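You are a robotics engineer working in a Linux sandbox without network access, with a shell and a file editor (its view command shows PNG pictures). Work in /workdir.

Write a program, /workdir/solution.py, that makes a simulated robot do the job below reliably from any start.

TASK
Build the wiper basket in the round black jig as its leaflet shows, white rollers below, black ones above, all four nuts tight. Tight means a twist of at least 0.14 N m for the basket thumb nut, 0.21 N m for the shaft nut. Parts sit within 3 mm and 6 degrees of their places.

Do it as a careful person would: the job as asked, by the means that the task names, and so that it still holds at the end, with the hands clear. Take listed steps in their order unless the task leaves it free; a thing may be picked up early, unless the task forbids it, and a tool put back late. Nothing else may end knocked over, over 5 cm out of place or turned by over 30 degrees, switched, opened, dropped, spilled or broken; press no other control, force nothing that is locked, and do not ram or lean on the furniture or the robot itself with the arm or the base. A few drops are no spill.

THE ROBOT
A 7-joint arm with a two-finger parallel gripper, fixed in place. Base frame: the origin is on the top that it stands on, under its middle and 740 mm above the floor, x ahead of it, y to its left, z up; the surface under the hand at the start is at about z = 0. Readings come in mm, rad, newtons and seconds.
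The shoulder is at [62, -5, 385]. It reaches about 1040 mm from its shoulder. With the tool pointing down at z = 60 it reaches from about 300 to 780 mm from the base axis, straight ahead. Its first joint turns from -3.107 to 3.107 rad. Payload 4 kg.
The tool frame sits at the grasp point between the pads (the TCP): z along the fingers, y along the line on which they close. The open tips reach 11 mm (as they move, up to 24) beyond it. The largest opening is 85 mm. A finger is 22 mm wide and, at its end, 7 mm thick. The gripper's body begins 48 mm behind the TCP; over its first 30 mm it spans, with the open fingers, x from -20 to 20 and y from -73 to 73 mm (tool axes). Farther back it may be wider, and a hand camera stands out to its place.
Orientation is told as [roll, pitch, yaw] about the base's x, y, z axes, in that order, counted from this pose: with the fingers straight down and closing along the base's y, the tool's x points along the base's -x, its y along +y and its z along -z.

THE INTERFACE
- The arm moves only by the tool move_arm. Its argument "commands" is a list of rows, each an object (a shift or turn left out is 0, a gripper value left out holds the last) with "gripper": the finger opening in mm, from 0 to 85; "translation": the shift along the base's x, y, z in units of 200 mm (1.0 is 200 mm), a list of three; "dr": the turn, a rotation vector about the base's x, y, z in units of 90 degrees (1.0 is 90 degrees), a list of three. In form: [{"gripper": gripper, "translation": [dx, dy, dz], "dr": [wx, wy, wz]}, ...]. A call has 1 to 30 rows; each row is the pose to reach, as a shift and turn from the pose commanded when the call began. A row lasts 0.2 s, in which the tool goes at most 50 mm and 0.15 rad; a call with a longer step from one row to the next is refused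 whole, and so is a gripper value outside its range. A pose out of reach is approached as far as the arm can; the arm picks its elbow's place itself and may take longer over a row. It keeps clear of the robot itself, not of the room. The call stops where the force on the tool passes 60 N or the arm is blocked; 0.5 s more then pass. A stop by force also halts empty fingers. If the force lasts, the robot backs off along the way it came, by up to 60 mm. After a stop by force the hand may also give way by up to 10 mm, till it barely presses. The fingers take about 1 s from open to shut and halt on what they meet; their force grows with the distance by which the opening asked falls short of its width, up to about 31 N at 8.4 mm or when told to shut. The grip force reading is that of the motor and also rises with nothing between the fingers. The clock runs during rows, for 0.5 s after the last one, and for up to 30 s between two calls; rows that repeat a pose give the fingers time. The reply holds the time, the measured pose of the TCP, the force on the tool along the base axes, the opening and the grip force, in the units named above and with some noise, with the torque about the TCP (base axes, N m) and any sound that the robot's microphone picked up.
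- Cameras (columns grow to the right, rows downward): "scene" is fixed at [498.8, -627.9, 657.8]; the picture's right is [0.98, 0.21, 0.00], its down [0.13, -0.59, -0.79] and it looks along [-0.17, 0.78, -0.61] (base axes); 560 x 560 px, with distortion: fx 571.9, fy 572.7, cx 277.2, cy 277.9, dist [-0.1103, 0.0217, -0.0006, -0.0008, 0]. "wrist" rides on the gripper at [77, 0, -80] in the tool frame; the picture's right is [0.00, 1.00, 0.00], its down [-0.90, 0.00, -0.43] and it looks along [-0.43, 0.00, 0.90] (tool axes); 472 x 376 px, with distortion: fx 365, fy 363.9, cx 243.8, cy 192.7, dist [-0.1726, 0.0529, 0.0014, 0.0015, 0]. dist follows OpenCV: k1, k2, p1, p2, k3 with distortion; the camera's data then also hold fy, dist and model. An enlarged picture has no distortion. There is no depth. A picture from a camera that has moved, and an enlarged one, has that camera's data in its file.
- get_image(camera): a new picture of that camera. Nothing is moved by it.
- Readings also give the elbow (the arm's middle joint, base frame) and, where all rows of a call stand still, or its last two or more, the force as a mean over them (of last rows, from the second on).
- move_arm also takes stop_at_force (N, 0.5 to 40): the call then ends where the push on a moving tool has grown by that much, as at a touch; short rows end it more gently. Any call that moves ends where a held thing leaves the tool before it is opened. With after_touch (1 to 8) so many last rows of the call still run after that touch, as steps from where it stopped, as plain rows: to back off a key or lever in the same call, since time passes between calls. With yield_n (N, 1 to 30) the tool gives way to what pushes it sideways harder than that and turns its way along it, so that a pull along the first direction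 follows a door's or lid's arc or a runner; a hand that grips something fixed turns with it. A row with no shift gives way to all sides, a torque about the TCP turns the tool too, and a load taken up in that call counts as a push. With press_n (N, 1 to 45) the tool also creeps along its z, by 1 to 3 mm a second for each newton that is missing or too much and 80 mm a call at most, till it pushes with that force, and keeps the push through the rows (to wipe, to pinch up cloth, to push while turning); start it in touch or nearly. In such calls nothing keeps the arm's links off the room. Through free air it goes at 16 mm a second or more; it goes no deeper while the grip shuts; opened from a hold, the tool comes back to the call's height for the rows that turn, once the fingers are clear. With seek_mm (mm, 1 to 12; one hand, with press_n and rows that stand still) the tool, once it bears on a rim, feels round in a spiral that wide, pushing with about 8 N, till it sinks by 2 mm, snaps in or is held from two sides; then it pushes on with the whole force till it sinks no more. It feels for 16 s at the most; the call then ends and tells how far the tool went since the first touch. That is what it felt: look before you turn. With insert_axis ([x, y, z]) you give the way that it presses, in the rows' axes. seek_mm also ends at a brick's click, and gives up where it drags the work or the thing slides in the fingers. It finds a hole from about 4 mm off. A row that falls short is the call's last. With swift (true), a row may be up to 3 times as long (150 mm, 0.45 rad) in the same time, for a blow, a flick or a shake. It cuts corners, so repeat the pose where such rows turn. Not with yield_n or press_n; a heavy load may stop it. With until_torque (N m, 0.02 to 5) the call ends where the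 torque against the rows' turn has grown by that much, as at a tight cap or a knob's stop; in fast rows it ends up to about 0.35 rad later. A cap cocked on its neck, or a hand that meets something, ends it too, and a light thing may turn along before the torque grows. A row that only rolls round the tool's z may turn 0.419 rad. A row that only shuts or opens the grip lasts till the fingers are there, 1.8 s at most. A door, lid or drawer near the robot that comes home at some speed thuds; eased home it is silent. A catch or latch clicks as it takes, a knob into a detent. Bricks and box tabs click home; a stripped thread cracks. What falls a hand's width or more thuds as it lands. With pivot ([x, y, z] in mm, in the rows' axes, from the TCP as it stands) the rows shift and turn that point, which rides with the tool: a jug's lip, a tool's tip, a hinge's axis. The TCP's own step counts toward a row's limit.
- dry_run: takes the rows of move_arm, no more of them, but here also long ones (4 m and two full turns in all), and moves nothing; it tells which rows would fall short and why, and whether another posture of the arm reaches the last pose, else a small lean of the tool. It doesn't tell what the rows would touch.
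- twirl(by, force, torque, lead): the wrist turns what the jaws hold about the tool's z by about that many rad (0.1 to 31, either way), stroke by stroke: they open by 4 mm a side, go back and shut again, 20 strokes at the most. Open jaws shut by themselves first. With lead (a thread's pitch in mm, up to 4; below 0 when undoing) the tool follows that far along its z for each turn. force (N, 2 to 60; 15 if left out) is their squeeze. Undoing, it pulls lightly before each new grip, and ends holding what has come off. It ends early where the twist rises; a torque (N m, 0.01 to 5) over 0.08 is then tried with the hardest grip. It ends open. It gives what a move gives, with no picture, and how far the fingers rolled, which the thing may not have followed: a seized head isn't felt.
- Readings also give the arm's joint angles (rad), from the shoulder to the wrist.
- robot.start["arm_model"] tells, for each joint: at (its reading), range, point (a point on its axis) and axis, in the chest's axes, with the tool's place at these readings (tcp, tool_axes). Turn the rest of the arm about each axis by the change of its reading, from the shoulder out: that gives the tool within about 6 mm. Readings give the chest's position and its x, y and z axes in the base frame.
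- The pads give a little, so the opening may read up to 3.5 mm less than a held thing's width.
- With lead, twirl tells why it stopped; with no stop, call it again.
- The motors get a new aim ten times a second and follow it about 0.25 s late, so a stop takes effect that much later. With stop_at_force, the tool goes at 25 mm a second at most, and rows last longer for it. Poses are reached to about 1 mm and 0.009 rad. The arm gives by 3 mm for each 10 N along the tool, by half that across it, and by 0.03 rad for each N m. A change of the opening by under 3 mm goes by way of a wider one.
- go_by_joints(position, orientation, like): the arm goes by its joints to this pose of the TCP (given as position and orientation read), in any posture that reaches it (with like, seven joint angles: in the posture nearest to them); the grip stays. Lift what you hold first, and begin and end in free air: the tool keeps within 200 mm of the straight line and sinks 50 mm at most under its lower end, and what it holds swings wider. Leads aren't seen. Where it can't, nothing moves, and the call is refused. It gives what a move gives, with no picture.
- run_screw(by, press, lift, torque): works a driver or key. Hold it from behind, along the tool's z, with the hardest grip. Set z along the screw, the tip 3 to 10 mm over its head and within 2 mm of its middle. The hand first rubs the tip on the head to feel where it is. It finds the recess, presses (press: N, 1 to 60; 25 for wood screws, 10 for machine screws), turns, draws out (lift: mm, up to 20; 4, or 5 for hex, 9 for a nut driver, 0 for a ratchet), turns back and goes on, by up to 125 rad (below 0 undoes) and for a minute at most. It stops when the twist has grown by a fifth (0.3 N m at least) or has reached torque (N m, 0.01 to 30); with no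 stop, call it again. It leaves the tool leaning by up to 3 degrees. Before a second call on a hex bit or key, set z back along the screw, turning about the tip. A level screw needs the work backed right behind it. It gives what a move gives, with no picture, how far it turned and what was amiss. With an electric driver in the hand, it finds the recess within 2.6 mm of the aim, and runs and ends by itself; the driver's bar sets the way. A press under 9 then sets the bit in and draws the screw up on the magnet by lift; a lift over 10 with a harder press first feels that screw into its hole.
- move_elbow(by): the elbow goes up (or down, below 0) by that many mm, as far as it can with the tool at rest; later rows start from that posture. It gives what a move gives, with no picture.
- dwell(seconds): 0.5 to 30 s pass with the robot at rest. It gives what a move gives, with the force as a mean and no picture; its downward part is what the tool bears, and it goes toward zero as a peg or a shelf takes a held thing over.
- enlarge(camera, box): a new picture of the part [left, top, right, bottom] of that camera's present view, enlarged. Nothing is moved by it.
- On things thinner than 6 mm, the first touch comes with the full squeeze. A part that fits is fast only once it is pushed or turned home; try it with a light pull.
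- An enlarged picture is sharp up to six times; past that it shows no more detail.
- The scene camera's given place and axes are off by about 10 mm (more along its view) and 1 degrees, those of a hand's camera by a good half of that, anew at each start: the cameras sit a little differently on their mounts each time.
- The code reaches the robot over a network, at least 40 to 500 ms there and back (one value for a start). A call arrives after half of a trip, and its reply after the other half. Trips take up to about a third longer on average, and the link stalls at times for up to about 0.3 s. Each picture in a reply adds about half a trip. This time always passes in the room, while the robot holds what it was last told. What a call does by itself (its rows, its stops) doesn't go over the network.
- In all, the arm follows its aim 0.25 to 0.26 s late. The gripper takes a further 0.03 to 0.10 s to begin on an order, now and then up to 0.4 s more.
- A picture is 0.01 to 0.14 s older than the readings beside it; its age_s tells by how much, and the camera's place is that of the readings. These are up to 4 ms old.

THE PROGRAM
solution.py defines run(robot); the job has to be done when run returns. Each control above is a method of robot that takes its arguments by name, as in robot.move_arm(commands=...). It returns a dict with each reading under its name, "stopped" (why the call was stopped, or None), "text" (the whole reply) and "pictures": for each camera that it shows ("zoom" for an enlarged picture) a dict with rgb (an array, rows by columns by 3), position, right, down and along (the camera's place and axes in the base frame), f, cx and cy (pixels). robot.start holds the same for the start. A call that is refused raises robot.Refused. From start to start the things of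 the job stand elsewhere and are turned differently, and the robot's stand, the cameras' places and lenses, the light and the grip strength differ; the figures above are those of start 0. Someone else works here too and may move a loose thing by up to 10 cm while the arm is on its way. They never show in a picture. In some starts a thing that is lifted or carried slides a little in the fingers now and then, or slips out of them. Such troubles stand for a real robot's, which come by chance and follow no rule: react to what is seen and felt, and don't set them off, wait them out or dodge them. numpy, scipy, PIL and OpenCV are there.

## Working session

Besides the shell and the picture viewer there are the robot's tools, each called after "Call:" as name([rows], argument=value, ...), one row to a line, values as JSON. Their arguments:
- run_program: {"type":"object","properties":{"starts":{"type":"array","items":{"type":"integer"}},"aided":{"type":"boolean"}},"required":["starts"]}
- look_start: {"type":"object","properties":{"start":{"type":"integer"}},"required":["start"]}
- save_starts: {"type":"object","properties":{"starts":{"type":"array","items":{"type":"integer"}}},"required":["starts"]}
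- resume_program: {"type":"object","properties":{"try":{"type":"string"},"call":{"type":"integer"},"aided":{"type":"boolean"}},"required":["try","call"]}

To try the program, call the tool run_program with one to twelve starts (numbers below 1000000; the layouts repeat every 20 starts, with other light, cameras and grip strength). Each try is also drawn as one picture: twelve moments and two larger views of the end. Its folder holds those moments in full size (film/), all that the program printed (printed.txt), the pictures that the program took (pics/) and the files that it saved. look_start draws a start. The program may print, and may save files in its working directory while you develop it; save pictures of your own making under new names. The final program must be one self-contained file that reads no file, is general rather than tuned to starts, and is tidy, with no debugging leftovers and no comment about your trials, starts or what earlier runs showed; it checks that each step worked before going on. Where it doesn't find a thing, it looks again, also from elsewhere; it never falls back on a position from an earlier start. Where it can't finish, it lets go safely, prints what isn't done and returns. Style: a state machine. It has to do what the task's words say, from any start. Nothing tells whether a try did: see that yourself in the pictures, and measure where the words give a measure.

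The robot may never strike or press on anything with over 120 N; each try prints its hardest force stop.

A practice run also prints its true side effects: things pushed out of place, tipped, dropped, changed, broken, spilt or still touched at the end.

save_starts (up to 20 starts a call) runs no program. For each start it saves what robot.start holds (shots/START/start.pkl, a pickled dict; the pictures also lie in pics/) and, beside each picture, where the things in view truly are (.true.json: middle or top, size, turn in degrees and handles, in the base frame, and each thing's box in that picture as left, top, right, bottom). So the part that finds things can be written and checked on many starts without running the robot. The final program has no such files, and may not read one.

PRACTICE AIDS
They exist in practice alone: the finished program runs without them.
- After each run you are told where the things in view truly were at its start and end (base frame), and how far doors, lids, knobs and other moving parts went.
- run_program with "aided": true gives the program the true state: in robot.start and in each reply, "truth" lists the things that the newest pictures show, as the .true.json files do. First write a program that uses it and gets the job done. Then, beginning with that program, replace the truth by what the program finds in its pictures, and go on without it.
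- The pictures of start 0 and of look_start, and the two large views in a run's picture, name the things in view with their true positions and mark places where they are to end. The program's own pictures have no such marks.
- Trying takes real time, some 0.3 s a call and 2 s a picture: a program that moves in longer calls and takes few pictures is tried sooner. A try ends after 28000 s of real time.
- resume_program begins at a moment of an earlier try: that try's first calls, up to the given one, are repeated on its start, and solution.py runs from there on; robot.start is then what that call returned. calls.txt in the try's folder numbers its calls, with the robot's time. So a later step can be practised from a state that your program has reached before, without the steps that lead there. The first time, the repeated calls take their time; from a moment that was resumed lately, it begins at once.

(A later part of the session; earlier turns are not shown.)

Call:
run_program(starts=[301,303,305,307,309,311,313,315,317,319], aided=true)

```text
start 301: the program ran to its end; ended at 1677 s after 618 calls; force stops 0; side effects: none; picture: runs/037_start301/film.png
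truly, at the start (base frame, mm): rod cage middle [794.0, 239.0, 77.0], turned -157.0 degrees; steel spider middle [675.0, 352.0, 9.0], turned 12.0 degrees; steel spider middle [719.0, 121.0, 9.0], turned -141.0 degrees; white wiper roller middle [328.0, -110.0, 25.0], turned -51.0 degrees; white wiper roller middle [576.0, 171.0, 33.0], turned -61.0 degrees; white wiper roller middle [263.0, 183.0, 25.0], turned -52.0 degrees; black wiper roller middle [497.0, 130.0, 33.0], turned -162.0 degrees; black wiper roller middle [625.0, 116.0, 12.0], turned -119.0 degrees; black wiper roller middle [430.0, 1.0, 25.0], turned 82.0 degrees; spacer tube middle [387.0, 176.0, 19.0], turned -90.0 degrees; spreader dish middle [646.0, 38.0, 7.0], turned -117.0 degrees; basket thumb nut middle [352.0, 220.0, 8.0], turned -110.0 degrees; basket thumb nut middle [422.0, 211.0, 8.0], turned -166.0 degrees; basket thumb nut middle [510.0, 71.0, 8.0], turned -50.0 degrees; shaft nut middle [353.0, -42.0, 13.0], turned 143.0 degrees; roller peg stand middle [470.0, -67.0, 11.0], turned -135.0 degrees
truly, at the end (base frame, mm): rod cage middle [553.0, 154.0, 85.0], turned -136.0 degrees; steel spider middle [548.0, 174.0, 129.0], turned -17.0 degrees; steel spider middle [552.0, 155.0, 73.0], turned -136.0 degrees; white wiper roller middle [498.0, 151.0, 38.0], turned -11.0 degrees; white wiper roller middle [578.0, 128.0, 38.0], turned -91.0 degrees; white wiper roller middle [558.0, 210.0, 38.0], turned -70.0 degrees; black wiper roller middle [558.0, 209.0, 94.0], turned -124.0 degrees; black wiper roller middle [578.0, 128.0, 94.0], turned -125.0 degrees; black wiper roller middle [497.0, 152.0, 94.0], turned 121.0 degrees; spacer tube middle [544.0, 163.0, 101.0], turned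 -107.0 degrees; spreader dish middle [545.0, 162.0, 144.0], turned 159.0 degrees; basket thumb nut middle [498.0, 151.0, 134.0], turned -132.0 degrees; basket thumb nut middle [558.0, 209.0, 134.0], turned 168.0 degrees; basket thumb nut middle [578.0, 128.0, 134.0], turned 16.0 degrees; shaft nut middle [544.0, 163.0, 164.0], turned 111.0 degrees; roller peg stand middle [470.0, -67.0, 11.0], turned -135.0 degrees

start 303: the program ran to its end; ended at 1712 s after 721 calls; force stops 0; side effects: none; picture: runs/037_start303/film.png
truly, at the start (base frame, mm): rod cage middle [702.0, 237.0, 77.0], turned -59.0 degrees; steel spider middle [527.0, 361.0, 9.0], turned -141.0 degrees; steel spider middle [617.0, 108.0, 9.0], turned 101.0 degrees; white wiper roller middle [269.0, -173.0, 25.0], turned -70.0 degrees; white wiper roller middle [198.0, -3.0, 25.0], turned 163.0 degrees; white wiper roller middle [423.0, 123.0, 33.0], turned -102.0 degrees; black wiper roller middle [474.0, 148.0, 33.0], turned -152.0 degrees; black wiper roller middle [221.0, 222.0, 25.0], turned -131.0 degrees; black wiper roller middle [317.0, 28.0, 25.0], turned -139.0 degrees; spacer tube middle [455.0, -8.0, 19.0], turned 75.0 degrees; spreader dish middle [533.0, 7.0, 7.0], turned -48.0 degrees; basket thumb nut middle [344.0, 267.0, 8.0], turned -12.0 degrees; basket thumb nut middle [337.0, -22.0, 8.0], turned -47.0 degrees; basket thumb nut middle [539.0, 246.0, 8.0], turned 112.0 degrees; shaft nut middle [334.0, 81.0, 13.0], turned 43.0 degrees; roller peg stand middle [364.0, -102.0, 11.0], turned -135.0 degrees
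truly, at the end (base frame, mm): rod cage middle [442.0, 139.0, 85.0], turned -16.0 degrees; steel spider middle [446.0, 119.0, 129.0], turned -137.0 degrees; steel spider middle [426.0, 125.0, 73.0], turned 104.0 degrees; white wiper roller middle [391.0, 116.0, 38.0], turned -14.0 degrees; white wiper roller middle [452.0, 174.0, 38.0], turned -164.0 degrees; white wiper roller middle [471.0, 92.0, 38.0], turned -137.0 degrees; black wiper roller middle [471.0, 93.0, 94.0], turned 167.0 degrees; black wiper roller middle [391.0, 117.0, 94.0], turned -174.0 degrees; black wiper roller middle [452.0, 174.0, 94.0], turned -176.0 degrees; spreader dish middle [438.0, 127.0, 144.0], turned -47.0 degrees; basket thumb nut middle [452.0, 174.0, 134.0], turned 21.0 degrees; basket thumb nut middle [392.0, 116.0, 134.0], turned -148.0 degrees; basket thumb nut middle [472.0, 93.0, 134.0], turned 39.0 degrees; shaft nut middle [438.0, 127.0, 164.0], turned -115.0 degrees; roller peg stand middle [364.0, -102.0, 11.0], turned -135.0 degrees; wiper basket leaflet middle [674.0, -114.0, 133.0], turned -134.0 degrees

start 305: the program ran to its end; ended at 1685 s after 665 calls; force stops 0; side effects: none; picture: runs/037_start305/film.png
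truly, at the start (base frame, mm): rod cage middle [850.0, 253.0, 77.0], turned 76.0 degrees; steel spider middle [540.0, 422.0, 9.0], turned -18.0 degrees; steel spider middle [660.0, 251.0, 9.0], turned -136.0 degrees; white wiper roller middle [327.0, -115.0, 25.0], turned 43.0 degrees; white wiper roller middle [518.0, 74.0, 25.0], turned -45.0 degrees; white wiper roller middle [579.0, -86.0, 25.0], turned 56.0 degrees; black wiper roller middle [448.0, 38.0, 25.0], turned -72.0 degrees; black wiper roller middle [547.0, -3.0, 25.0], turned 155.0 degrees; black wiper roller middle [394.0, 244.0, 25.0], turned 144.0 degrees; spacer tube middle [453.0, 274.0, 19.0], turned -150.0 degrees; spreader dish middle [613.0, 22.0, 7.0], turned -139.0 degrees; basket thumb nut middle [430.0, 207.0, 8.0], turned -174.0 degrees; basket thumb nut middle [679.0, 74.0, 8.0], turned 119.0 degrees; basket thumb nut middle [468.0, 132.0, 8.0], turned -129.0 degrees; shaft nut middle [318.0, -5.0, 13.0], turned -64.0 degrees; wiper basket leaflet middle [777.0, -69.0, 133.0], turned -135.0 degrees
truly, at the end (base frame, mm): rod cage middle [533.0, 160.0, 85.0], turned 104.0 degrees; steel spider middle [548.0, 175.0, 129.0], turned -16.0 degrees; steel spider middle [553.0, 155.0, 73.0], turned -136.0 degrees; white wiper roller middle [498.0, 152.0, 38.0], turned 61.0 degrees; white wiper roller middle [577.0, 129.0, 38.0], turned 67.0 degrees; white wiper roller middle [558.0, 210.0, 38.0], turned 60.0 degrees; black wiper roller middle [577.0, 129.0, 94.0], turned -68.0 degrees; black wiper roller middle [558.0, 210.0, 94.0], turned 177.0 degrees; black wiper roller middle [498.0, 152.0, 94.0], turned 120.0 degrees; spacer tube middle [545.0, 164.0, 101.0], turned -174.0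 degrees; spreader dish middle [545.0, 163.0, 144.0], turned -153.0 degrees; basket thumb nut middle [578.0, 128.0, 134.0], turned 37.0 degrees; basket thumb nut middle [498.0, 151.0, 134.0], turned -1.0 degrees; basket thumb nut middle [558.0, 209.0, 134.0], turned -29.0 degrees; shaft nut middle [545.0, 163.0, 164.0], turned -79.0 degrees; wiper basket leaflet middle [777.0, -69.0, 133.0], turned -135.0 degrees

start 307: the program ran to its end; ended at 1584 s after 658 calls; force stops 0; side effects: none; picture: runs/037_start307/film.png
truly, at the start (base frame, mm): rod cage middle [415.0, 763.0, 77.0], turned -153.0 degrees; steel spider middle [236.0, 623.0, 9.0], turned -12.0 degrees; steel spider middle [403.0, 596.0, 9.0], turned 96.0 degrees; white wiper roller middle [186.0, 257.0, 25.0], turned 103.0 degrees; white wiper roller middle [315.0, 142.0, 25.0], turned 179.0 degrees; white wiper roller middle [176.0, 460.0, 12.0], turned -65.0 degrees; black wiper roller middle [260.0, 493.0, 33.0], turned -142.0 degrees; black wiper roller middle [454.0, 448.0, 25.0], turned -132.0 degrees; black wiper roller middle [379.0, 432.0, 25.0], turned 43.0 degrees; spacer tube middle [310.0, 395.0, 19.0], turned -27.0 degrees; spreader dish middle [229.0, 363.0, 7.0], turned -162.0 degrees; basket thumb nut middle [121.0, 354.0, 8.0], turned -17.0 degrees; basket thumb nut middle [400.0, 161.0, 8.0], turned 173.0 degrees; basket thumb nut middle [475.0, 256.0, 8.0], turned 134.0 degrees; shaft nut middle [279.0, 259.0, 13.0], turned -8.0 degrees
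truly, at the end (base frame, mm): rod cage middle [264.0, 490.0, 85.0], turned 149.0 degrees; steel spider middle [264.0, 510.0, 73.0], turned 29.0 degrees; steel spider middle [264.0, 490.0, 129.0], turned 148.0 degrees; white wiper roller middle [246.0, 542.0, 38.0], turned 120.0 degrees; white wiper roller middle [245.0, 459.0, 38.0], turned -165.0 degrees; white wiper roller middle [318.0, 500.0, 38.0], turned 41.0 degrees; black wiper roller middle [246.0, 542.0, 94.0], turned -128.0 degrees; black wiper roller middle [245.0, 459.0, 94.0], turned 133.0 degrees; black wiper roller middle [318.0, 499.0, 94.0], turned -17.0 degrees; spreader dish middle [270.0, 500.0, 144.0], turned -144.0 degrees; basket thumb nut middle [318.0, 499.0, 134.0], turned -99.0 degrees; basket thumb nut middle [245.0, 459.0, 134.0], turned 172.0 degrees; basket thumb nut middle [247.0, 542.0, 134.0], turned 163.0 degrees; shaft nut middle [270.0, 500.0, 164.0], turned -14.0 degrees; roller peg stand middle [380.0, 285.0, 11.0], turned -90.0 degrees; wiper basket leaflet middle [608.0, 502.0, 133.0], turned -92.0 degrees

start 309: the program ran to its end; ended at 1757 s after 712 calls; force stops 0; side effects: none; picture: runs/037_start309/film.png
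truly, at the start (base frame, mm): rod cage middle [754.0, 285.0, 77.0], turned -150.0 degrees; steel spider middle [584.0, 428.0, 9.0], turned -64.0 degrees; steel spider middle [454.0, 354.0, 9.0], turned 147.0 degrees; white wiper roller middle [293.0, -2.0, 25.0], turned 146.0 degrees; white wiper roller middle [299.0, -120.0, 25.0], turned -49.0 degrees; white wiper roller middle [545.0, 233.0, 25.0], turned -35.0 degrees; black wiper roller middle [487.0, 204.0, 33.0], turned 148.0 degrees; black wiper roller middle [227.0, 209.0, 25.0], turned -36.0 degrees; black wiper roller middle [470.0, 111.0, 34.0], turned -130.0 degrees; spacer tube middle [287.0, 229.0, 19.0], turned 147.0 degrees; spreader dish middle [580.0, 51.0, 7.0], turned -135.0 degrees; basket thumb nut middle [317.0, 70.0, 8.0], turned 104.0 degrees; basket thumb nut middle [571.0, 193.0, 8.0], turned 101.0 degrees; basket thumb nut middle [351.0, 246.0, 8.0], turned -118.0 degrees; shaft nut middle [398.0, 50.0, 13.0], turned 55.0 degrees
truly, at the end (base frame, mm): rod cage middle [482.0, 154.0, 85.0], turned -136.0 degrees; steel spider middle [477.0, 174.0, 129.0], turned -17.0 degrees; steel spider middle [463.0, 160.0, 73.0], turned 104.0 degrees; white wiper roller middle [487.0, 210.0, 38.0], turned 164.0 degrees; white wiper roller middle [427.0, 151.0, 38.0], turned 24.0 degrees; white wiper roller middle [508.0, 128.0, 38.0], turned -62.0 degrees; black wiper roller middle [507.0, 128.0, 94.0], turned 107.0 degrees; black wiper roller middle [488.0, 209.0, 94.0], turned -44.0 degrees; black wiper roller middle [428.0, 152.0, 94.0], turned 73.0 degrees; spreader dish middle [474.0, 163.0, 144.0], turned 160.0 degrees; basket thumb nut middle [427.0, 151.0, 134.0], turned 102.0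 degrees; basket thumb nut middle [487.0, 209.0, 134.0], turned 149.0 degrees; basket thumb nut middle [507.0, 128.0, 134.0], turned 154.0 degrees; shaft nut middle [474.0, 163.0, 164.0], turned 92.0 degrees; roller peg stand middle [400.0, -67.0, 11.0], turned -135.0 degrees; wiper basket leaflet middle [696.0, -82.0, 133.0], turned -134.0 degrees

start 311: the program ran to its end; ended at 1788 s after 640 calls; force stops 0; side effects: none; picture: runs/037_start311/film.png
truly, at the start (base frame, mm): rod cage middle [816.0, 287.0, 77.0], turned 58.0 degrees; steel spider middle [571.0, 274.0, 9.0], turned -15.0 degrees; steel spider middle [722.0, 142.0, 9.0], turned -135.0 degrees; white wiper roller middle [268.0, 189.0, 25.0], turned 92.0 degrees; white wiper roller middle [484.0, 160.0, 33.0], turned 67.0 degrees; white wiper roller middle [371.0, 162.0, 25.0], turned 100.0 degrees; black wiper roller middle [305.0, -26.0, 25.0], turned 140.0 degrees; black wiper roller middle [439.0, -187.0, 25.0], turned 176.0 degrees; black wiper roller middle [585.0, -42.0, 25.0], turned -128.0 degrees; spacer tube middle [283.0, 111.0, 19.0], turned -53.0 degrees; spreader dish middle [571.0, 51.0, 7.0], turned 46.0 degrees; basket thumb nut middle [382.0, 70.0, 8.0], turned -29.0 degrees; basket thumb nut middle [628.0, 96.0, 8.0], turned 88.0 degrees; basket thumb nut middle [416.0, 129.0, 8.0], turned -175.0 degrees; shaft nut middle [425.0, 242.0, 13.0], turned 112.0 degrees
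truly, at the end (base frame, mm): rod cage middle [533.0, 160.0, 85.0], turned 104.0 degrees; steel spider middle [547.0, 174.0, 73.0], turned -16.0 degrees; steel spider middle [552.0, 154.0, 129.0], turned -137.0 degrees; white wiper roller middle [498.0, 151.0, 38.0], turned 107.0 degrees; white wiper roller middle [578.0, 128.0, 38.0], turned 45.0 degrees; white wiper roller middle [558.0, 208.0, 38.0], turned 115.0 degrees; black wiper roller middle [558.0, 208.0, 94.0], turned 175.0 degrees; black wiper roller middle [498.0, 151.0, 94.0], turned -153.0 degrees; black wiper roller middle [578.0, 128.0, 94.0], turned 114.0 degrees; spreader dish middle [544.0, 162.0, 144.0], turned 18.0 degrees; basket thumb nut middle [498.0, 151.0, 134.0], turned -27.0 degrees; basket thumb nut middle [558.0, 209.0, 134.0], turned 153.0 degrees; basket thumb nut middle [578.0, 128.0, 134.0], turned 154.0 degrees; shaft nut middle [544.0, 163.0, 164.0], turned 67.0 degrees; roller peg stand middle [470.0, -67.0, 11.0], turned -135.0 degrees; wiper basket leaflet middle [777.0, -69.0, 133.0], turned -135.0 degrees

start 313: the program ran to its end; ended at 1987 s after 676 calls; force stops 0; side effects: none; picture: runs/037_start313/film.png
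truly, at the start (base frame, mm): rod cage middle [852.0, 343.0, 77.0], turned -103.0 degrees; steel spider middle [486.0, 407.0, 9.0], turned -118.0 degrees; steel spider middle [757.0, 218.0, 9.0], turned 47.0 degrees; white wiper roller middle [526.0, -94.0, 25.0], turned -145.0 degrees; white wiper roller middle [338.0, 252.0, 25.0], turned -150.0 degrees; white wiper roller middle [523.0, 135.0, 12.0], turned 166.0 degrees; black wiper roller middle [420.0, 128.0, 25.0], turned 45.0 degrees; black wiper roller middle [451.0, 95.0, 25.0], turned 26.0 degrees; black wiper roller middle [615.0, 346.0, 25.0], turned 64.0 degrees; spacer tube middle [433.0, -112.0, 19.0], turned 70.0 degrees; spreader dish middle [589.0, 71.0, 7.0], turned -156.0 degrees; basket thumb nut middle [292.0, 100.0, 8.0], turned 49.0 degrees; basket thumb nut middle [666.0, 299.0, 8.0], turned -169.0 degrees; basket thumb nut middle [340.0, 11.0, 8.0], turned -104.0 degrees; shaft nut middle [324.0, 320.0, 13.0], turned 85.0 degrees; spare seal tin middle [488.0, -177.0, 11.0], turned -121.0 degrees
truly, at the end (base frame, mm): rod cage middle [552.0, 225.0, 85.0], turned -136.0 degrees; steel spider middle [553.0, 226.0, 73.0], turned -136.0 degrees; steel spider middle [533.0, 231.0, 129.0], turned 103.0 degrees; white wiper roller middle [497.0, 222.0, 38.0], turned -150.0 degrees; white wiper roller middle [557.0, 280.0, 38.0], turned -169.0 degrees; white wiper roller middle [578.0, 200.0, 38.0], turned -148.0 degrees; black wiper roller middle [558.0, 280.0, 94.0], turned 120.0 degrees; black wiper roller middle [498.0, 223.0, 94.0], turned 90.0 degrees; black wiper roller middle [578.0, 199.0, 94.0], turned 27.0 degrees; spacer tube middle [545.0, 234.0, 101.0], turned 104.0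 degrees; spreader dish middle [545.0, 234.0, 144.0], turned -147.0 degrees; basket thumb nut middle [558.0, 280.0, 134.0], turned 93.0 degrees; basket thumb nut middle [578.0, 199.0, 134.0], turned 119.0 degrees; basket thumb nut middle [498.0, 222.0, 134.0], turned -121.0 degrees; shaft nut middle [544.0, 234.0, 164.0], turned 42.0 degrees; wiper basket leaflet middle [777.0, 1.0, 133.0], turned -135.0 degrees

start 315: the program ran to its end; ended at 1634 s after 621 calls; force stops 0; side effects: none; picture: runs/037_start315/film.png
truly, at the start (base frame, mm): rod cage middle [406.0, 747.0, 77.0], turned 52.0 degrees; steel spider middle [152.0, 596.0, 9.0], turned 63.0 degrees; steel spider middle [316.0, 544.0, 9.0], turned 68.0 degrees; white wiper roller middle [391.0, 325.0, 25.0], turned -79.0 degrees; white wiper roller middle [197.0, 482.0, 25.0], turned 26.0 degrees; white wiper roller middle [295.0, 134.0, 25.0], turned -62.0 degrees; black wiper roller middle [441.0, 40.0, 25.0], turned 123.0 degrees; black wiper roller middle [303.0, 36.0, 25.0], turned 47.0 degrees; black wiper roller middle [443.0, 136.0, 25.0], turned 40.0 degrees; spacer tube middle [350.0, 83.0, 19.0], turned -153.0 degrees; spreader dish middle [411.0, 405.0, 7.0], turned -15.0 degrees; basket thumb nut middle [170.0, 352.0, 8.0], turned -117.0 degrees; basket thumb nut middle [289.0, 316.0, 8.0], turned 44.0 degrees; basket thumb nut middle [270.0, 215.0, 8.0], turned 176.0 degrees; shaft nut middle [205.0, 298.0, 13.0], turned 34.0 degrees; spare seal tin middle [520.0, 70.0, 11.0], turned -76.0 degrees
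truly, at the end (base frame, mm): rod cage middle [264.0, 390.0, 85.0], turned 149.0 degrees; steel spider middle [264.0, 411.0, 129.0], turned 28.0 degrees; steel spider middle [264.0, 390.0, 73.0], turned 149.0 degrees; white wiper roller middle [247.0, 443.0, 38.0], turned -60.0 degrees; white wiper roller middle [318.0, 400.0, 38.0], turned -54.0 degrees; white wiper roller middle [245.0, 359.0, 38.0], turned 58.0 degrees; black wiper roller middle [245.0, 359.0, 94.0], turned 128.0 degrees; black wiper roller middle [247.0, 443.0, 94.0], turned 39.0 degrees; black wiper roller middle [318.0, 399.0, 94.0], turned 71.0 degrees; spreader dish middle [270.0, 400.0, 144.0], turned -8.0 degrees; basket thumb nut middle [318.0, 399.0, 134.0], turned 79.0 degrees; basket thumb nut middle [247.0, 442.0, 134.0], turned -133.0 degrees; basket thumb nut middle [245.0, 359.0, 134.0], turned -169.0 degrees; shaft nut middle [270.0, 400.0, 164.0], turned -32.0 degrees; wiper basket leaflet middle [598.0, 396.0, 133.0], turned -90.0 degrees; roller peg stand middle [380.0, 185.0, 11.0], turned -90.0 degrees

start 317: the program ran to its end; ended at 1650 s after 651 calls; force stops 0; side effects: none; picture: runs/037_start317/film.png
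truly, at the start (base frame, mm): rod cage middle [890.0, 310.0, 77.0], turned -63.0 degrees; steel spider middle [762.0, 386.0, 9.0], turned -157.0 degrees; steel spider middle [766.0, 202.0, 9.0], turned -143.0 degrees; white wiper roller middle [328.0, 132.0, 25.0], turned 35.0 degrees; white wiper roller middle [680.0, 300.0, 25.0], turned 22.0 degrees; white wiper roller middle [609.0, 205.0, 33.0], turned 33.0 degrees; black wiper roller middle [615.0, 353.0, 25.0], turned -92.0 degrees; black wiper roller middle [413.0, 167.0, 25.0], turned -145.0 degrees; black wiper roller middle [482.0, 228.0, 25.0], turned -81.0 degrees; spacer tube middle [500.0, 166.0, 19.0], turned 140.0 degrees; spreader dish middle [653.0, 73.0, 7.0], turned -132.0 degrees; basket thumb nut middle [621.0, 134.0, 8.0], turned -147.0 degrees; basket thumb nut middle [464.0, 93.0, 8.0], turned 157.0 degrees; basket thumb nut middle [441.0, -108.0, 8.0], turned 146.0 degrees; shaft nut middle [439.0, -33.0, 13.0], turned 51.0 degrees; roller peg stand middle [541.0, 4.0, 11.0], turned -135.0 degrees
truly, at the end (base frame, mm): rod cage middle [618.0, 245.0, 85.0], turned -16.0 degrees; steel spider middle [623.0, 225.0, 129.0], turned -137.0 degrees; steel spider middle [623.0, 225.0, 73.0], turned -137.0 degrees; white wiper roller middle [568.0, 222.0, 38.0], turned 76.0 degrees; white wiper roller middle [648.0, 199.0, 38.0], turned -14.0 degrees; white wiper roller middle [628.0, 280.0, 38.0], turned 43.0 degrees; black wiper roller middle [648.0, 198.0, 94.0], turned -177.0 degrees; black wiper roller middle [569.0, 222.0, 94.0], turned -141.0 degrees; black wiper roller middle [629.0, 279.0, 94.0], turned -65.0 degrees; spreader dish middle [615.0, 234.0, 144.0], turned -136.0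 degrees; basket thumb nut middle [648.0, 199.0, 134.0], turned 130.0 degrees; basket thumb nut middle [628.0, 280.0, 134.0], turned -141.0 degrees; basket thumb nut middle [568.0, 222.0, 134.0], turned 147.0 degrees; shaft nut middle [615.0, 234.0, 164.0], turned -25.0 degrees; roller peg stand middle [541.0, 4.0, 11.0], turned -135.0 degrees; wiper basket leaflet middle [828.0, -26.0, 133.0], turned -132.0 degrees

start 319: the program ran to its end; ended at 1532 s after 611 calls; force stops 0; side effects: none; picture: runs/037_start319/film.png
truly, at the start (base frame, mm): rod cage middle [774.0, 254.0, 77.0], turned -128.0 degrees; steel spider middle [520.0, 356.0, 9.0], turned -146.0 degrees; steel spider middle [685.0, 150.0, 9.0], turned -126.0 degrees; white wiper roller middle [346.0, 16.0, 25.0], turned -90.0 degrees; white wiper roller middle [380.0, 51.0, 25.0], turned 138.0 degrees; white wiper roller middle [463.0, -60.0, 33.0], turned 27.0 degrees; black wiper roller middle [258.0, -128.0, 25.0], turned 75.0 degrees; black wiper roller middle [559.0, 244.0, 25.0], turned -52.0 degrees; black wiper roller middle [333.0, -148.0, 25.0], turned 148.0 degrees; spacer tube middle [437.0, -137.0, 19.0], turned 40.0 degrees; spreader dish middle [550.0, 45.0, 7.0], turned -65.0 degrees; basket thumb nut middle [589.0, 299.0, 8.0], turned -46.0 degrees; basket thumb nut middle [440.0, 275.0, 8.0], turned 123.0 degrees; basket thumb nut middle [219.0, 109.0, 8.0], turned -139.0 degrees; shaft nut middle [395.0, 216.0, 13.0], turned -130.0 degrees; wiper basket leaflet middle [698.0, -95.0, 133.0], turned -136.0 degrees
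truly, at the end (base frame, mm): rod cage middle [482.0, 154.0, 85.0], turned -136.0 degrees; steel spider middle [482.0, 154.0, 129.0], turned -137.0 degrees; steel spider middle [482.0, 154.0, 73.0], turned -136.0 degrees; white wiper roller middle [487.0, 210.0, 38.0], turned -65.0 degrees; white wiper roller middle [507.0, 128.0, 38.0], turned 116.0 degrees; white wiper roller middle [427.0, 151.0, 38.0], turned 99.0 degrees; black wiper roller middle [428.0, 151.0, 94.0], turned 50.0 degrees; black wiper roller middle [507.0, 128.0, 94.0], turned -129.0 degrees; black wiper roller middle [487.0, 210.0, 94.0], turned -57.0 degrees; spacer tube middle [474.0, 162.0, 101.0], turned 92.0 degrees; spreader dish middle [474.0, 163.0, 144.0], turned 39.0 degrees; basket thumb nut middle [487.0, 209.0, 134.0], turned 0.0 degrees; basket thumb nut middle [507.0, 128.0, 134.0], turned -19.0 degrees; basket thumb nut middle [427.0, 151.0, 134.0], turned -168.0 degrees; shaft nut middle [474.0, 163.0, 164.0], turned 71.0 degrees; roller peg stand middle [400.0, -67.0, 11.0], turned -135.0 degrees
```

```bash
cd /workdir; for d in runs/037_*; do echo "=== $d"; grep -E "wrench|probe|^[a-zA-Z]" $d/printed.txt | grep -v "^fitted\|^mode" | awk '/wrench/{printf "%s", $0; next} {print}' | sed -E 's/ \[[^]]*\]//' | cut -c1-200; done
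```

```text
=== runs/037_start301
    wrench 0.41 rolled -0.12 39.2 23.6 rel 152.0 -> 152.0    probe 152
    wrench 0.33 rolled -0.22 39.1 23.5 rel 304.0 -> 304.0    probe 304
    wrench 0.34 rolled -0.17 39.1 23.1 rel 4.0 -> 4.0    probe 4
    wrench 0.44 rolled -0.07 40.5 27.5 rel 254.0 -> 252.0    probe 247
The basket is built and all four nuts are tight.
=== runs/037_start303
    wrench 0.30 rolled -0.22 30.5 23.4 rel 54.0 -> 55.0    probe 55
    wrench 0.26 rolled -0.17 31.2 22.9 rel 37.0 -> 37.0    probe 37
    wrench 0.32 rolled -0.43 30.6 23.1 rel 234.0 -> 228.0    probe 228
    wrench 0.48 rolled -0.08 30.8 27.6 rel 269.0 -> 266.0    probe 261
The basket is built and all four nuts are tight.
=== runs/037_start305
    wrench 0.34 rolled -0.26 31.8 23.6 rel 296.0 -> 293.0    probe 293
    wrench 0.26 rolled -0.44 31.4 23.0 rel 237.0 -> 227.0    probe 227
insert: the thumb nut stopped 9 mm above its seat
    wrench 0.32 rolled -0.48 31.4 23.3 rel 257.0 -> 255.0    probe 255
    wrench 0.41 rolled -0.12 31.9 27.1 rel 187.0 -> 186.0    probe 177
The basket is built and all four nuts are tight.
=== runs/037_start307
    wrench 0.33 rolled -0.35 30.7 23.7 rel 119.0 -> 112.0    probe 112
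    wrench 0.27 rolled -0.04 30.9 23.7 rel 23.0 -> 22.0    probe 13
    wrench 0.27 rolled -0.31 31.1 23.4 rel 28.0 -> 27.0    probe 23
    wrench 0.38 rolled -0.26 30.6 27.8 rel 209.0 -> 205.0    probe 197
The basket is built and all four nuts are tight.
=== runs/037_start309
insert: the black roller stopped 65 mm above its seat
grasp: the fingers shut to 0 mm, not on the thumb nut
    wrench 0.32 rolled -0.35 37.0 23.5 rel 296.0 -> 290.0    probe 290
    wrench 0.30 rolled -0.13 36.8 23.7 rel 294.0 -> 287.0    probe 285
    wrench 0.33 rolled -0.31 36.5 23.2 rel 242.0 -> 239.0    probe 238
    wrench 0.42 rolled -0.12 36.4 28.1 rel 242.0 -> 237.0    probe 228
The basket is built and all four nuts are tight.
=== runs/037_start311
    wrench 0.27 rolled -0.31 26.0 23.8 rel 56.0 -> 50.0    probe 50
    wrench 0.31 rolled -0.53 25.6 23.5 rel 49.0 -> 49.0    probe 49
    wrench 0.27 rolled -0.40 26.2 23.3 rel 232.0 -> 230.0    probe 228
    wrench 0.36 rolled -0.71 25.9 28.2 rel 327.0 -> 323.0    probe 323
The basket is built and all four nuts are tight.
=== runs/037_start313
align: the arm did not get there (stopped in row 8: the held thing left the tool; the commanded pose is now the measured one)
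the white roller has fallen
    wrench 0.25 rolled -0.71 22.8 24.1 rel 260.0 -> 255.0    probe 255
    wrench 0.30 rolled -0.09 22.9 23.7 rel 231.0 -> 229.0    probe 229
    wrench 0.31 rolled -0.62 23.2 23.3 rel 18.0 -> 15.0    probe 15
grasp: the fingers shut to 0 mm, not on the shaft nut
    wrench 0.40 rolled -0.35 22.4 27.6 rel 186.0 -> 179.0    probe 178
The basket is built and all four nuts are tight.
=== runs/037_start315
insert: the rod cage stopped 14 mm above its seat
    wrench 0.27 rolled -0.22 37.0 23.0 rel 298.0 -> 290.0    probe 290
    wrench 0.26 rolled -0.03 36.5 23.5 rel 80.0 -> 79.0    probe 78
    wrench 0.47 rolled -0.02 37.0 23.4 rel 42.0 -> 42.0    probe 42
    wrench 0.47 rolled -0.16 37.2 28.0 rel 199.0 -> 189.0    probe 180
The basket is built and all four nuts are tight.
=== runs/037_start317
    wrench 0.30 rolled -0.26 44.8 23.1 rel 150.0 -> 146.0    probe 146
    wrench 0.30 rolled -0.04 44.7 24.3 rel 235.0 -> 235.0    probe 235
    wrench 0.29 rolled -0.03 44.6 23.4 rel 163.0 -> 164.0    probe 163
    wrench 0.38 rolled -0.07 44.9 27.7 rel 4.0 -> 1.0    probe 351
The basket is built and all four nuts are tight.
=== runs/037_start319
    wrench 0.30 rolled -0.26 25.1 23.5 rel 121.0 -> 117.0    probe 117
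    wrench 0.27 rolled -0.03 24.5 23.7 rel 140.0 -> 139.0    probe 136
    wrench 0.31 rolled -0.31 24.8 23.4 rel 331.0 -> 327.0    probe 328
    wrench 0.41 rolled -0.07 24.9 27.6 rel 214.0 -> 212.0    probe 207
The basket is built and all four nuts are tight.
```

```bash
cd /workdir && for d in runs/037_* runs/034_*; do echo -n "$(basename $d) "; grep -E "^    held.* h -?[0-9]|^insert" $d/printed.txt | awk '/^insert/{printf "[MISS] "; next} {printf "%s ", $NF}'; echo; done; grep -B22 -A12 "^insert" runs/037_start305/printed.txt | cut -c1-200
```

```text
037_start301 -2.8 -2.8 -3.1 -3.1 
037_start303 -2.9 -2.8 -3.3 -3.4 
037_start305 -3.6 -2.7 [MISS] -2.6 -2.9 
037_start307 -2.9 -2.9 -3.0 -3.2 
037_start309 [MISS] -3.0 -2.8 -2.8 -2.8 
037_start311 -2.5 -3.4 -3.3 -2.8 
037_start313 -2.8 -1.9 -1.8 -3.2 
037_start315 [MISS] -2.9 -2.9 -3.1 -2.9 
037_start317 -3.1 -3.0 -2.8 -2.9 
037_start319 -2.8 -2.7 -2.7 -3.1 
034_start5000 -2.9 -2.9 -3.1 -2.7 
034_start5102 -2.3 -2.9 -2.9 -2.8 
034_start5207 -2.6 -3.4 -2.7 -3.2 
034_start9 -2.7 [MISS] [MISS] -2.7 -3.0 -3.1 
      twirl 0.20020000000000002 2.793 2 1047.6 [557.3, 209.8, 152.8] [0.0, -0.004, 2.135] [0.567, 0.826, 0.297, 1.497, -0.291, 0.862, -1.176] [0.4, -0.1, 0.3] 35.2 None []
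      twirl 0.20020000000000002 1.693 3 1070.0 [557.5, 209.4, 152.6] [-0.007, -0.002, -2.131] [0.26, 0.838, -0.234, 1.475, 0.223, 0.86, 0.445] [0.7, -0.3, 0.3] 36.5 the twist at the wrist rose to the 
[1070s real 2120 call 443 pic 78] tighten 
    wrench 0.26 rolled -0.44 [-0.02, 0.0, 0.26] 31.4 23.0 rel 237.0 -> 227.0
    probe 227
fitted: thumb nut
[1098s real 2213 call 466 pic 81] choose 
    thumb nut [680.48  73.74   7.89] lean 0.00 
[1098s real 2213 call 466 pic 81] approach 
    check 1 views 0.77 [-0.04 -0.04  0.02] lean 0.00
    plan r 625 z 27.6 twist 1.68 tilt 0.00 0.00 cost 3 w 24+18  [[679.0, 74.0, 8.0], 0]
[1103s real 2223 call 470 pic 82] grasp 
      move 8 [679.6, 74.0, 24.2] [0.4, 0.1, 0.7] 42.4  []
    held [-0.78  0.42 26.96] axis [  1.23   0.05 -99.99] 0.86 w 23.5 31.8 
[1114s real 2238 call 476 pic 83] judge_grip 
    plan r 465 z 152.5 twist -0.07 tilt -0.00 -0.01 cost 0 w 24+10  
[1114s real 2239 call 477 pic 83] align 
    offset [ 0.57 -0.46  0.63]
    held [-0.84  0.52 26.98] axis [  1.72   0.06 -99.99] 0.96 w 23.5 31.7 
    cage [0.21 0.59] 0.003 0.83
[1126s real 2264 call 485 pic 84] insert 
      move 5 [499.5, 151.2, 159.3] [-2.1, -1.2, -0.7] 23.5 stopped in row 3: the force on the tool changed by []
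insert: the thumb nut stopped 9 mm above its seat
[1128s real 2272 call 487 pic 85] recover 
    held [-0.94  0.57 26.3 ] axis [  2.52   0.05 -99.97] 0.95 w 23.5 32.0 
[1130s real 2278 call 489 pic 86] judge_grip 
    plan r 465 z 151.8 twist -0.59 tilt -0.01 -0.02 cost 0 w 24+10  
[1130s real 2279 call 490 pic 86] align 
    offset [ 0.37 -0.51  0.82]
    held [-0.95  0.55 26.3 ] axis [  2.57   0.02 -99.97] 0.93 w 23.5 31.9 
    cage [0.23 0.73] 0.005 0.56
[1136s real 2290 call 494 pic 87] insert 
      move 5 [498.6, 150.8, 159.1] [-0.7, -1.8, 0.3] 23.5 stopped in row 3: the force on the tool changed by []
    held [-1.04  0.53 26.32] axis [  3.48  -0.04 -99.94] 0.90 w 23.5 32.0 h -2.6
[1137s real 2298 call 496 pic 88] run_down 
```

```bash
cd /workdir && grep -B14 -A14 "^insert" runs/037_start309/printed.txt | cut -c1-200; echo; grep -B14 -A14 "^insert" runs/037_start315/printed.txt | cut -c1-200; echo;  grep -B8 -A8 "^insert" runs/034_start9/printed.txt | cut -c1-200
```

```text
    plan r 424 z 67.0 twist -2.29 tilt 0.27 -0.24 cost 36 w 24+18  [[470.0, 111.0, 34.0], 7]
[496s real 932 call 275 pic 69] grasp 
      move 8 [470.2, 105.7, 65.4] [0.2, -0.1, -0.7] 42.5  []
    held [13.36  0.36 57.51] axis [-38.75  -0.09 -92.19] 0.70 w 23.4 36.5 
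[519s real 949 call 282 pic 70] judge_grip [-0.112, 0.782, -0.187, 2.149, -1.321, 0.195, -0.745]
    plan r 391 z 127.7 twist 2.21 tilt -0.32 -0.24 cost 0 w 24+10  
[519s real 951 call 283 pic 70] align [-0.112, 0.782, -0.187, 2.149, -1.321, 0.195, -0.745]
    offset [-0.42 -0.2   0.99]
    held [13.8   0.01 57.33] axis [-39.72   0.48 -91.77] 0.74 w 23.4 36.7 
    cage [0.84 0.21] -0.004 0.63
[539s real 982 call 293 pic 71] insert 
      move 6 [419.6, 155.2, 191.1] [0.4, 1.1, 0.8] 23.4 stopped in row 4: the force on the tool changed by []
      move 9 [419.9, 155.4, 191.1] [-0.4, 0.2, 0.9] 23.4 stopped in row 3: the force on the tool changed by []
      move 12 [419.9, 155.2, 191.1] [-0.3, 0.3, 1.7] 23.4 stopped in row 3: the force on the tool changed by []
insert: the black roller stopped 65 mm above its seat
[542s real 993 call 296 pic 71] recover 
    held [13.79 -0.07 57.32] axis [-39.71   0.64 -91.78] 0.73 w 23.4 36.3 
[544s real 997 call 298 pic 72] judge_grip 
[544s real 997 call 298 pic 72] set_down 
      move 3 [338.3, 169.7, 55.7] [-0.3, -1.2, 0.4] 23.4 stopped in row 6: the force on the tool changed by []
    plan r 325 z 58.1 twist 1.02 tilt -0.35 0.21 cost -43 w 24+10 lean 0.00 
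[556s real 1021 call 306 pic 73] choose 
    black roller [338.12 159.45  25.  ] lean 0.00 
[556s real 1021 call 306 pic 73] approach 
    check 1 views 0.74 [ 0.54  4.27 -0.01] lean 0.00
    plan r 323 z 56.5 twist -0.00 tilt 0.00 0.00 cost 3 w 24+18  [[339.0, 164.0, 25.0], 0]
[561s real 1029 call 310 pic 74] grasp 
      move 8 [338.8, 162.8, 54.2] [0.4, 0.2, -0.4] 42.2  []
    held [ 0.12  0.41 56.11] axis [   0.21   -0.05 -100.  ] 0.77 w 23.4 37.0 

    check 1 views 0.52 [-0.76 -0.33  0.  ] lean 0.00
    plan r 814 z 142.4 twist 0.21 tilt 0.10 -0.47 cost 43 w 12+18  [[406.0, 747.0, 77.0], 0]
[77s real 254 call 33 pic 14] grasp 
      move 8 [413.0, 732.9, 140.3] [0.1, -0.2, 0.0] 30.4  []
    held [-59.69  -0.53 128.98] axis [ 46.22   0.09 -88.68] 0.74 w 9.5 36.7 
[89s real 272 call 39 pic 15] judge_grip 
    plan r 446 z 150.0 twist -0.14 tilt -0.07 -0.48 cost 0 w 12+10  
[89s real 273 call 40 pic 15] align 
    offset [0.11 0.45 0.5 ]
    held [-61.58  -0.1  139.44] axis [ 44.06  -0.22 -89.77] 0.44 w 9.5 37.3 
[99s real 299 call 45 pic 16] insert 
      move 6 [266.2, 395.0, 173.9] [-0.6, -1.5, -3.5] 9.5 stopped in row 2: the force on the tool changed by []
      move 9 [266.4, 394.8, 173.7] [-0.2, -0.5, -2.5] 9.5 stopped in row 3: the force on the tool changed by []
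      move 12 [266.5, 394.8, 173.7] [-1.0, -0.5, -2.4] 9.5 stopped in row 3: the force on the tool changed by []
insert: the rod cage stopped 14 mm above its seat
[103s real 307 call 48 pic 16] recover 
    held [-64.08  -0.24 149.73] axis [ 42.63  -0.19 -90.46] 0.61 w 9.5 37.2 
[105s real 313 call 50 pic 17] judge_grip 
    plan r 455 z 170.8 twist 1.94 tilt 0.41 0.16 cost 0 w 12+10  
[105s real 315 call 51 pic 17] align 
    offset [0.01 0.47 0.53]
    held [-49.94  -0.78 155.98] axis [ 32.98   0.18 -94.4 ] 0.32 w 9.5 36.7 
[119s real 340 call 58 pic 18] insert 
      move 6 [274.6, 399.7, 174.9] [0.9, -0.8, -2.5] 9.5 stopped in row 4: the force on the tool changed by []
      move 9 [274.8, 400.1, 175.0] [1.7, -2.8, 3.8] 9.5  []
      move 12 [275.8, 400.2, 174.6] [1.7, -5.7, 11.6] 9.5  []
[126s real 350 call 63 pic 18] confirm 
      move_elbow [194.5, 160.8, 751.1] [0.901, 0.518, -0.269, 1.703, 0.159, 0.941, -1.045] [270.1, 402.1, 257.2] None
fitted: rod cage

[858s real 1225 call 366 pic 75] judge_grip 
    plan r 476 z 153.5 twist 0.84 tilt 0.00 -0.00 cost 0 w 24+10  
[858s real 1226 call 367 pic 75] align 
    offset [0.62 0.02 0.39]
    held [-0.05 -0.16 28.01] axis [   0.77   -0.03 -100.  ] 0.94 w 23.7 22.0 
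    cage [-0.24 -0.06] -0.010 0.70
[867s real 1236 call 371 pic 76] insert 
      move 5 [487.2, 210.1, 161.0] [0.2, 0.3, 0.5] 23.4 stopped in row 3: the force on the tool changed by []
insert: the thumb nut stopped 9 mm above its seat
[868s real 1242 call 373 pic 77] recover 
      move_elbow [318.2, 68.1, 713.2] [0.284, 0.693, -0.258, 1.719, 0.232, 0.756, 0.648] [486.6, 210.7, 173.4] None
    held [ 0.19 -0.26 26.66] axis [ -1.76  -0.02 -99.98] 0.88 w 23.4 22.1 
[872s real 1253 call 376 pic 78] judge_grip 
    plan r 475 z 152.2 twist -2.04 tilt 0.02 -0.01 cost 0 w 24+10  
[872s real 1254 call 377 pic 78] align 
    offset [0.44 0.11 0.58]
    held [ 0.32 -0.22 26.77] axis [ -2.97  -0.01 -99.96] 0.89 w 23.4 21.6 
    cage [-0.33  0.15] -0.010 0.69
[884s real 1270 call 382 pic 79] insert 
      move 5 [485.6, 208.2, 161.1] [-0.8, -0.6, 0.5] 23.4 stopped in row 3: the force on the tool changed by []
insert: the thumb nut stopped 9 mm above its seat
[886s real 1276 call 384 pic 80] recover 
      move_elbow [275.8, 155.9, 713.8] [0.646, 0.677, 0.323, 1.751, -0.339, 0.756, -1.723] [487.3, 208.9, 173.7] None
    held [ 0.58 -0.2  26.77] axis [ -5.47  -0.02 -99.85] 0.93 w 23.4 22.2 
[889s real 1284 call 387 pic 81] judge_grip 
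[889s real 1284 call 387 pic 81] set_down 
      move 3 [530.4, 291.7, 28.6] [0.1, 0.5, -0.4] 23.4 stopped in row 6: the force on the tool changed by []
    plan r 554 z 26.8 twist -0.03 tilt 0.00 0.05 cost -41 w 24+10 lean 0.00 
[903s real 1302 call 394 pic 82] choose 
```

```bash
cd /workdir && for d in runs/037_* runs/034_* runs/036_* runs/028_*; do echo "$(basename $d) $(awk '/^fitted: rod cage/{exit} /^    rod cage/{f=1} f&&/^    (held|plan)/{print}' $d/printed.txt | sed -E 's/ +/ /g; s/cost [0-9]+ w 12\+1[08]//; s/\[\[.*//; s/axis \[[^]]*\]//' | tr '\n' '|' | cut -c1-260)"; done
```

```text
037_start301  plan r 767 z 142.4 twist -0.42 tilt -0.15 -0.33  | held [-45.82 0.2 135.48]  0.80 w 12.2 40.3 | plan r 507 z 150.9 twist -0.03 tilt -0.01 -0.36  | held [-46.66 0.12 135.96]  0.81 w 12.2 39.4 |
037_start303  plan r 672 z 140.1 twist 0.21 tilt 0.00 0.00  | held [ 1.08 -0.11 139.96]  0.82 w 12.0 30.9 | plan r 398 z 148.0 twist 1.01 tilt -0.00 -0.00  | held [ 0.77 -0.2 140.01]  0.80 w 12.0 30.7 |
037_start305  plan r 832 z 142.4 twist -0.21 tilt -0.10 -0.47  | held [-59.02 -0.18 129.81]  0.83 w 11.9 31.8 | plan r 504 z 150.4 twist 0.28 tilt 0.13 -0.46  | held [-60.57 0.42 129.58]  0.83 w 11.9 31.8 |
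037_start307  plan r 842 z 142.5 twist -0.00 tilt -0.00 -0.48  | held [-58.65 0.12 128.97]  0.79 w 11.6 30.6 | plan r 539 z 149.5 twist -1.03 tilt -0.41 -0.25  | held [-57.1 0.43 129.67]  0.72 w 11.6 30.5 |
037_start309  plan r 745 z 142.2 twist -0.42 tilt -0.10 -0.22  | held [-30.01 0.49 138.59]  0.78 w 11.8 36.7 | plan r 441 z 149.7 twist -0.13 tilt -0.03 -0.24  | held [-31.07 0.37 139.31]  0.81 w 11.8 37.0 |
037_start311  plan r 809 z 142.4 twist 0.21 tilt 0.10 -0.47  | held [-59.64 1.25 129.16]  0.81 w 12.0 26.0 | plan r 507 z 150.1 twist 1.06 tilt 0.43 -0.23  | held [-59.22 0.73 129.64]  0.75 w 12.0 25.5 |
037_start313  plan r 845 z 142.1 twist 0.42 tilt 0.25 -0.55  | held [-73.54 -0.28 122.18]  0.73 w 11.9 23.2 | plan r 530 z 150.4 twist -0.18 tilt -0.11 -0.59  | held [-73.62 0.28 122.15]  0.75 w 11.9 22.7 |
037_start315  plan r 814 z 142.4 twist 0.21 tilt 0.10 -0.47  | held [-59.69 -0.53 128.98]  0.74 w 9.5 36.7 | plan r 446 z 150.0 twist -0.14 tilt -0.07 -0.48  | held [-61.58 -0.1 139.44]  0.44 w 9.5 37.3 | held [-64.08 -0.24 149.73]  0.61 w 9.5 37.2 | plan r 455 z 170.8 twi
037_start317  plan r 865 z 142.0 twist -0.00 tilt -0.00 -0.60  | held [-73.65 -0.43 122.67]  0.87 w 12.2 44.2 | plan r 597 z 150.8 twist 0.80 tilt 0.43 -0.42  | held [-73.73 -0.45 122.65]  0.81 w 12.2 45.0 |
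037_start319  plan r 748 z 142.0 twist 0.00 tilt 0.00 -0.24  | held [-29.79 -0.08 138.73]  0.72 w 11.5 24.4 | plan r 441 z 149.8 twist -0.15 tilt -0.04 -0.24  | held [-31.67 0.36 138.87]  0.77 w 11.5 24.6 |
034_start5000  plan r 350 z 140.0 twist -0.00 tilt 0.00 0.00  | held [ 0.65 0.19 139.84]  0.81 w 11.9 44.2 | plan r 277 z 147.8 twist -0.37 tilt -0.00 0.00  | held [ 0.96 0.22 140.1 ]  0.81 w 11.9 43.0 |
034_start5102  plan r 825 z 142.4 twist 0.42 tilt 0.20 -0.44  | held [-60.3 0.52 130.45]  0.83 w 11.7 43.7 | plan r 536 z 151.5 twist -0.29 tilt -0.14 -0.46  | held [-60.48 0.58 130.64]  0.78 w 11.7 44.0 |
034_start5207  plan r 842 z 142.4 twist 0.00 tilt 0.00 -0.48  | held [-59.45 -0.13 128.96]  0.77 w 12.1 44.8 | plan r 539 z 149.8 twist -1.03 tilt -0.41 -0.25  | held [-59.45 0.05 129.31]  0.80 w 12.1 44.6 |
034_start9  plan r 746 z 142.0 twist -0.42 tilt -0.10 -0.22  | held [-30.59 0.06 139.1 ]  0.82 w 11.8 21.9 | plan r 442 z 150.4 twist -0.12 tilt -0.03 -0.24  | held [-32.36 0.19 139.34]  0.82 w 11.8 22.2 |
036_start207  plan r 843 z 142.5 twist 0.00 tilt 0.00 -0.48  | held [-59.11 -0.15 129.45]  0.71 w 12.0 25.1 | plan r 539 z 150.1 twist -1.03 tilt -0.42 -0.25  | held [-57.43 0.41 130.46]  0.74 w 12.0 24.5 |
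036_start216  plan r 831 z 142.3 twist -0.21 tilt -0.10 -0.47  | held [-59.26 0.04 130.72]  0.74 w 11.8 44.6 | plan r 484 z 151.3 twist 0.04 tilt 0.02 -0.48  | held [-59.69 -0.15 130.49]  0.77 w 11.8 44.9 |
036_start5102  plan r 825 z 142.4 twist 0.42 tilt 0.20 -0.44  | held [-59.55 0.24 129.92]  0.82 w 11.6 43.6 | plan r 535 z 150.7 twist -0.29 tilt -0.14 -0.46  | held [-59.84 0.31 130.18]  0.79 w 11.6 43.8 |
036_start9  plan r 746 z 141.9 twist -0.42 tilt -0.10 -0.22  | held [-29.75 0.36 138.57]  0.81 w 11.8 21.7 | plan r 441 z 149.7 twist -0.13 tilt -0.03 -0.24  | held [-31.83 0.4 138.8 ]  0.83 w 11.5 21.4 |
028_start201  plan r 767 z 141.8 twist -0.21 tilt -0.05 -0.23  | held [-30.21 0.13 138.8 ]  0.82 w 12.0 37.1 | plan r 507 z 150.0 twist 0.17 tilt 0.04 -0.24  | held [-30.25 0.04 139.18]  0.83 w 12.0 38.0 |
028_start207  plan r 843 z 142.6 twist 0.00 tilt 0.00 -0.48  | held [-60.29 -0.38 129.77]  0.68 w 12.2 24.6 | plan r 540 z 150.9 twist -1.03 tilt -0.41 -0.25  | held [-58.2 0.31 130.99]  0.75 w 12.2 24.9 |
028_start208  plan r 766 z 141.9 twist 0.21 tilt 0.05 -0.23  | held [-30.06 -0.1 138.62]  0.80 w 12.1 36.6 | plan r 508 z 149.8 twist 1.02 tilt 0.20 -0.13  | held [-30.29 -0.15 139.26]  0.78 w 12.1 36.5 |
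028_start210  plan r 825 z 142.3 twist -0.42 tilt -0.20 -0.44  | held [-58.02 -0.18 129.27]  0.76 w 12.0 26.8 | plan r 503 z 149.5 twist -0.07 tilt -0.04 -0.48  | held [-58.68 0.21 129.11]  0.81 w 12.0 26.9 |
028_start211  plan r 809 z 142.3 twist 0.00 tilt 0.00 -0.36  | held [-44.38 0.5 135.34]  0.85 w 12.1 42.8 | plan r 506 z 150.3 twist 0.86 tilt 0.28 -0.24  | held [-44.33 0.36 135.61]  0.82 w 12.1 43.1 |
028_start215  plan r 814 z 142.3 twist 0.21 tilt 0.10 -0.47  | held [-59.71 0.05 129.96]  0.74 w 12.0 40.0 | plan r 445 z 150.8 twist -0.14 tilt -0.07 -0.48  | held [-60.7 -0.12 129.56]  0.78 w 12.0 39.8 |
028_start216  plan r 832 z 142.3 twist -0.21 tilt -0.10 -0.47  | held [-58.54 -0.25 129.56]  0.79 w 12.1 44.9 | plan r 483 z 149.9 twist 0.04 tilt 0.02 -0.48  | held [-58.98 -0.23 129.53]  0.75 w 12.1 44.8 |
028_start219  plan r 748 z 141.9 twist 0.00 tilt 0.00 -0.24  | held [-30.91 0.21 138.56]  0.80 w 11.6 36.7 | plan r 441 z 149.9 twist -0.15 tilt -0.03 -0.24  | held [-31.5 0.26 138.77]  0.82 w 11.6 36.8 |
```

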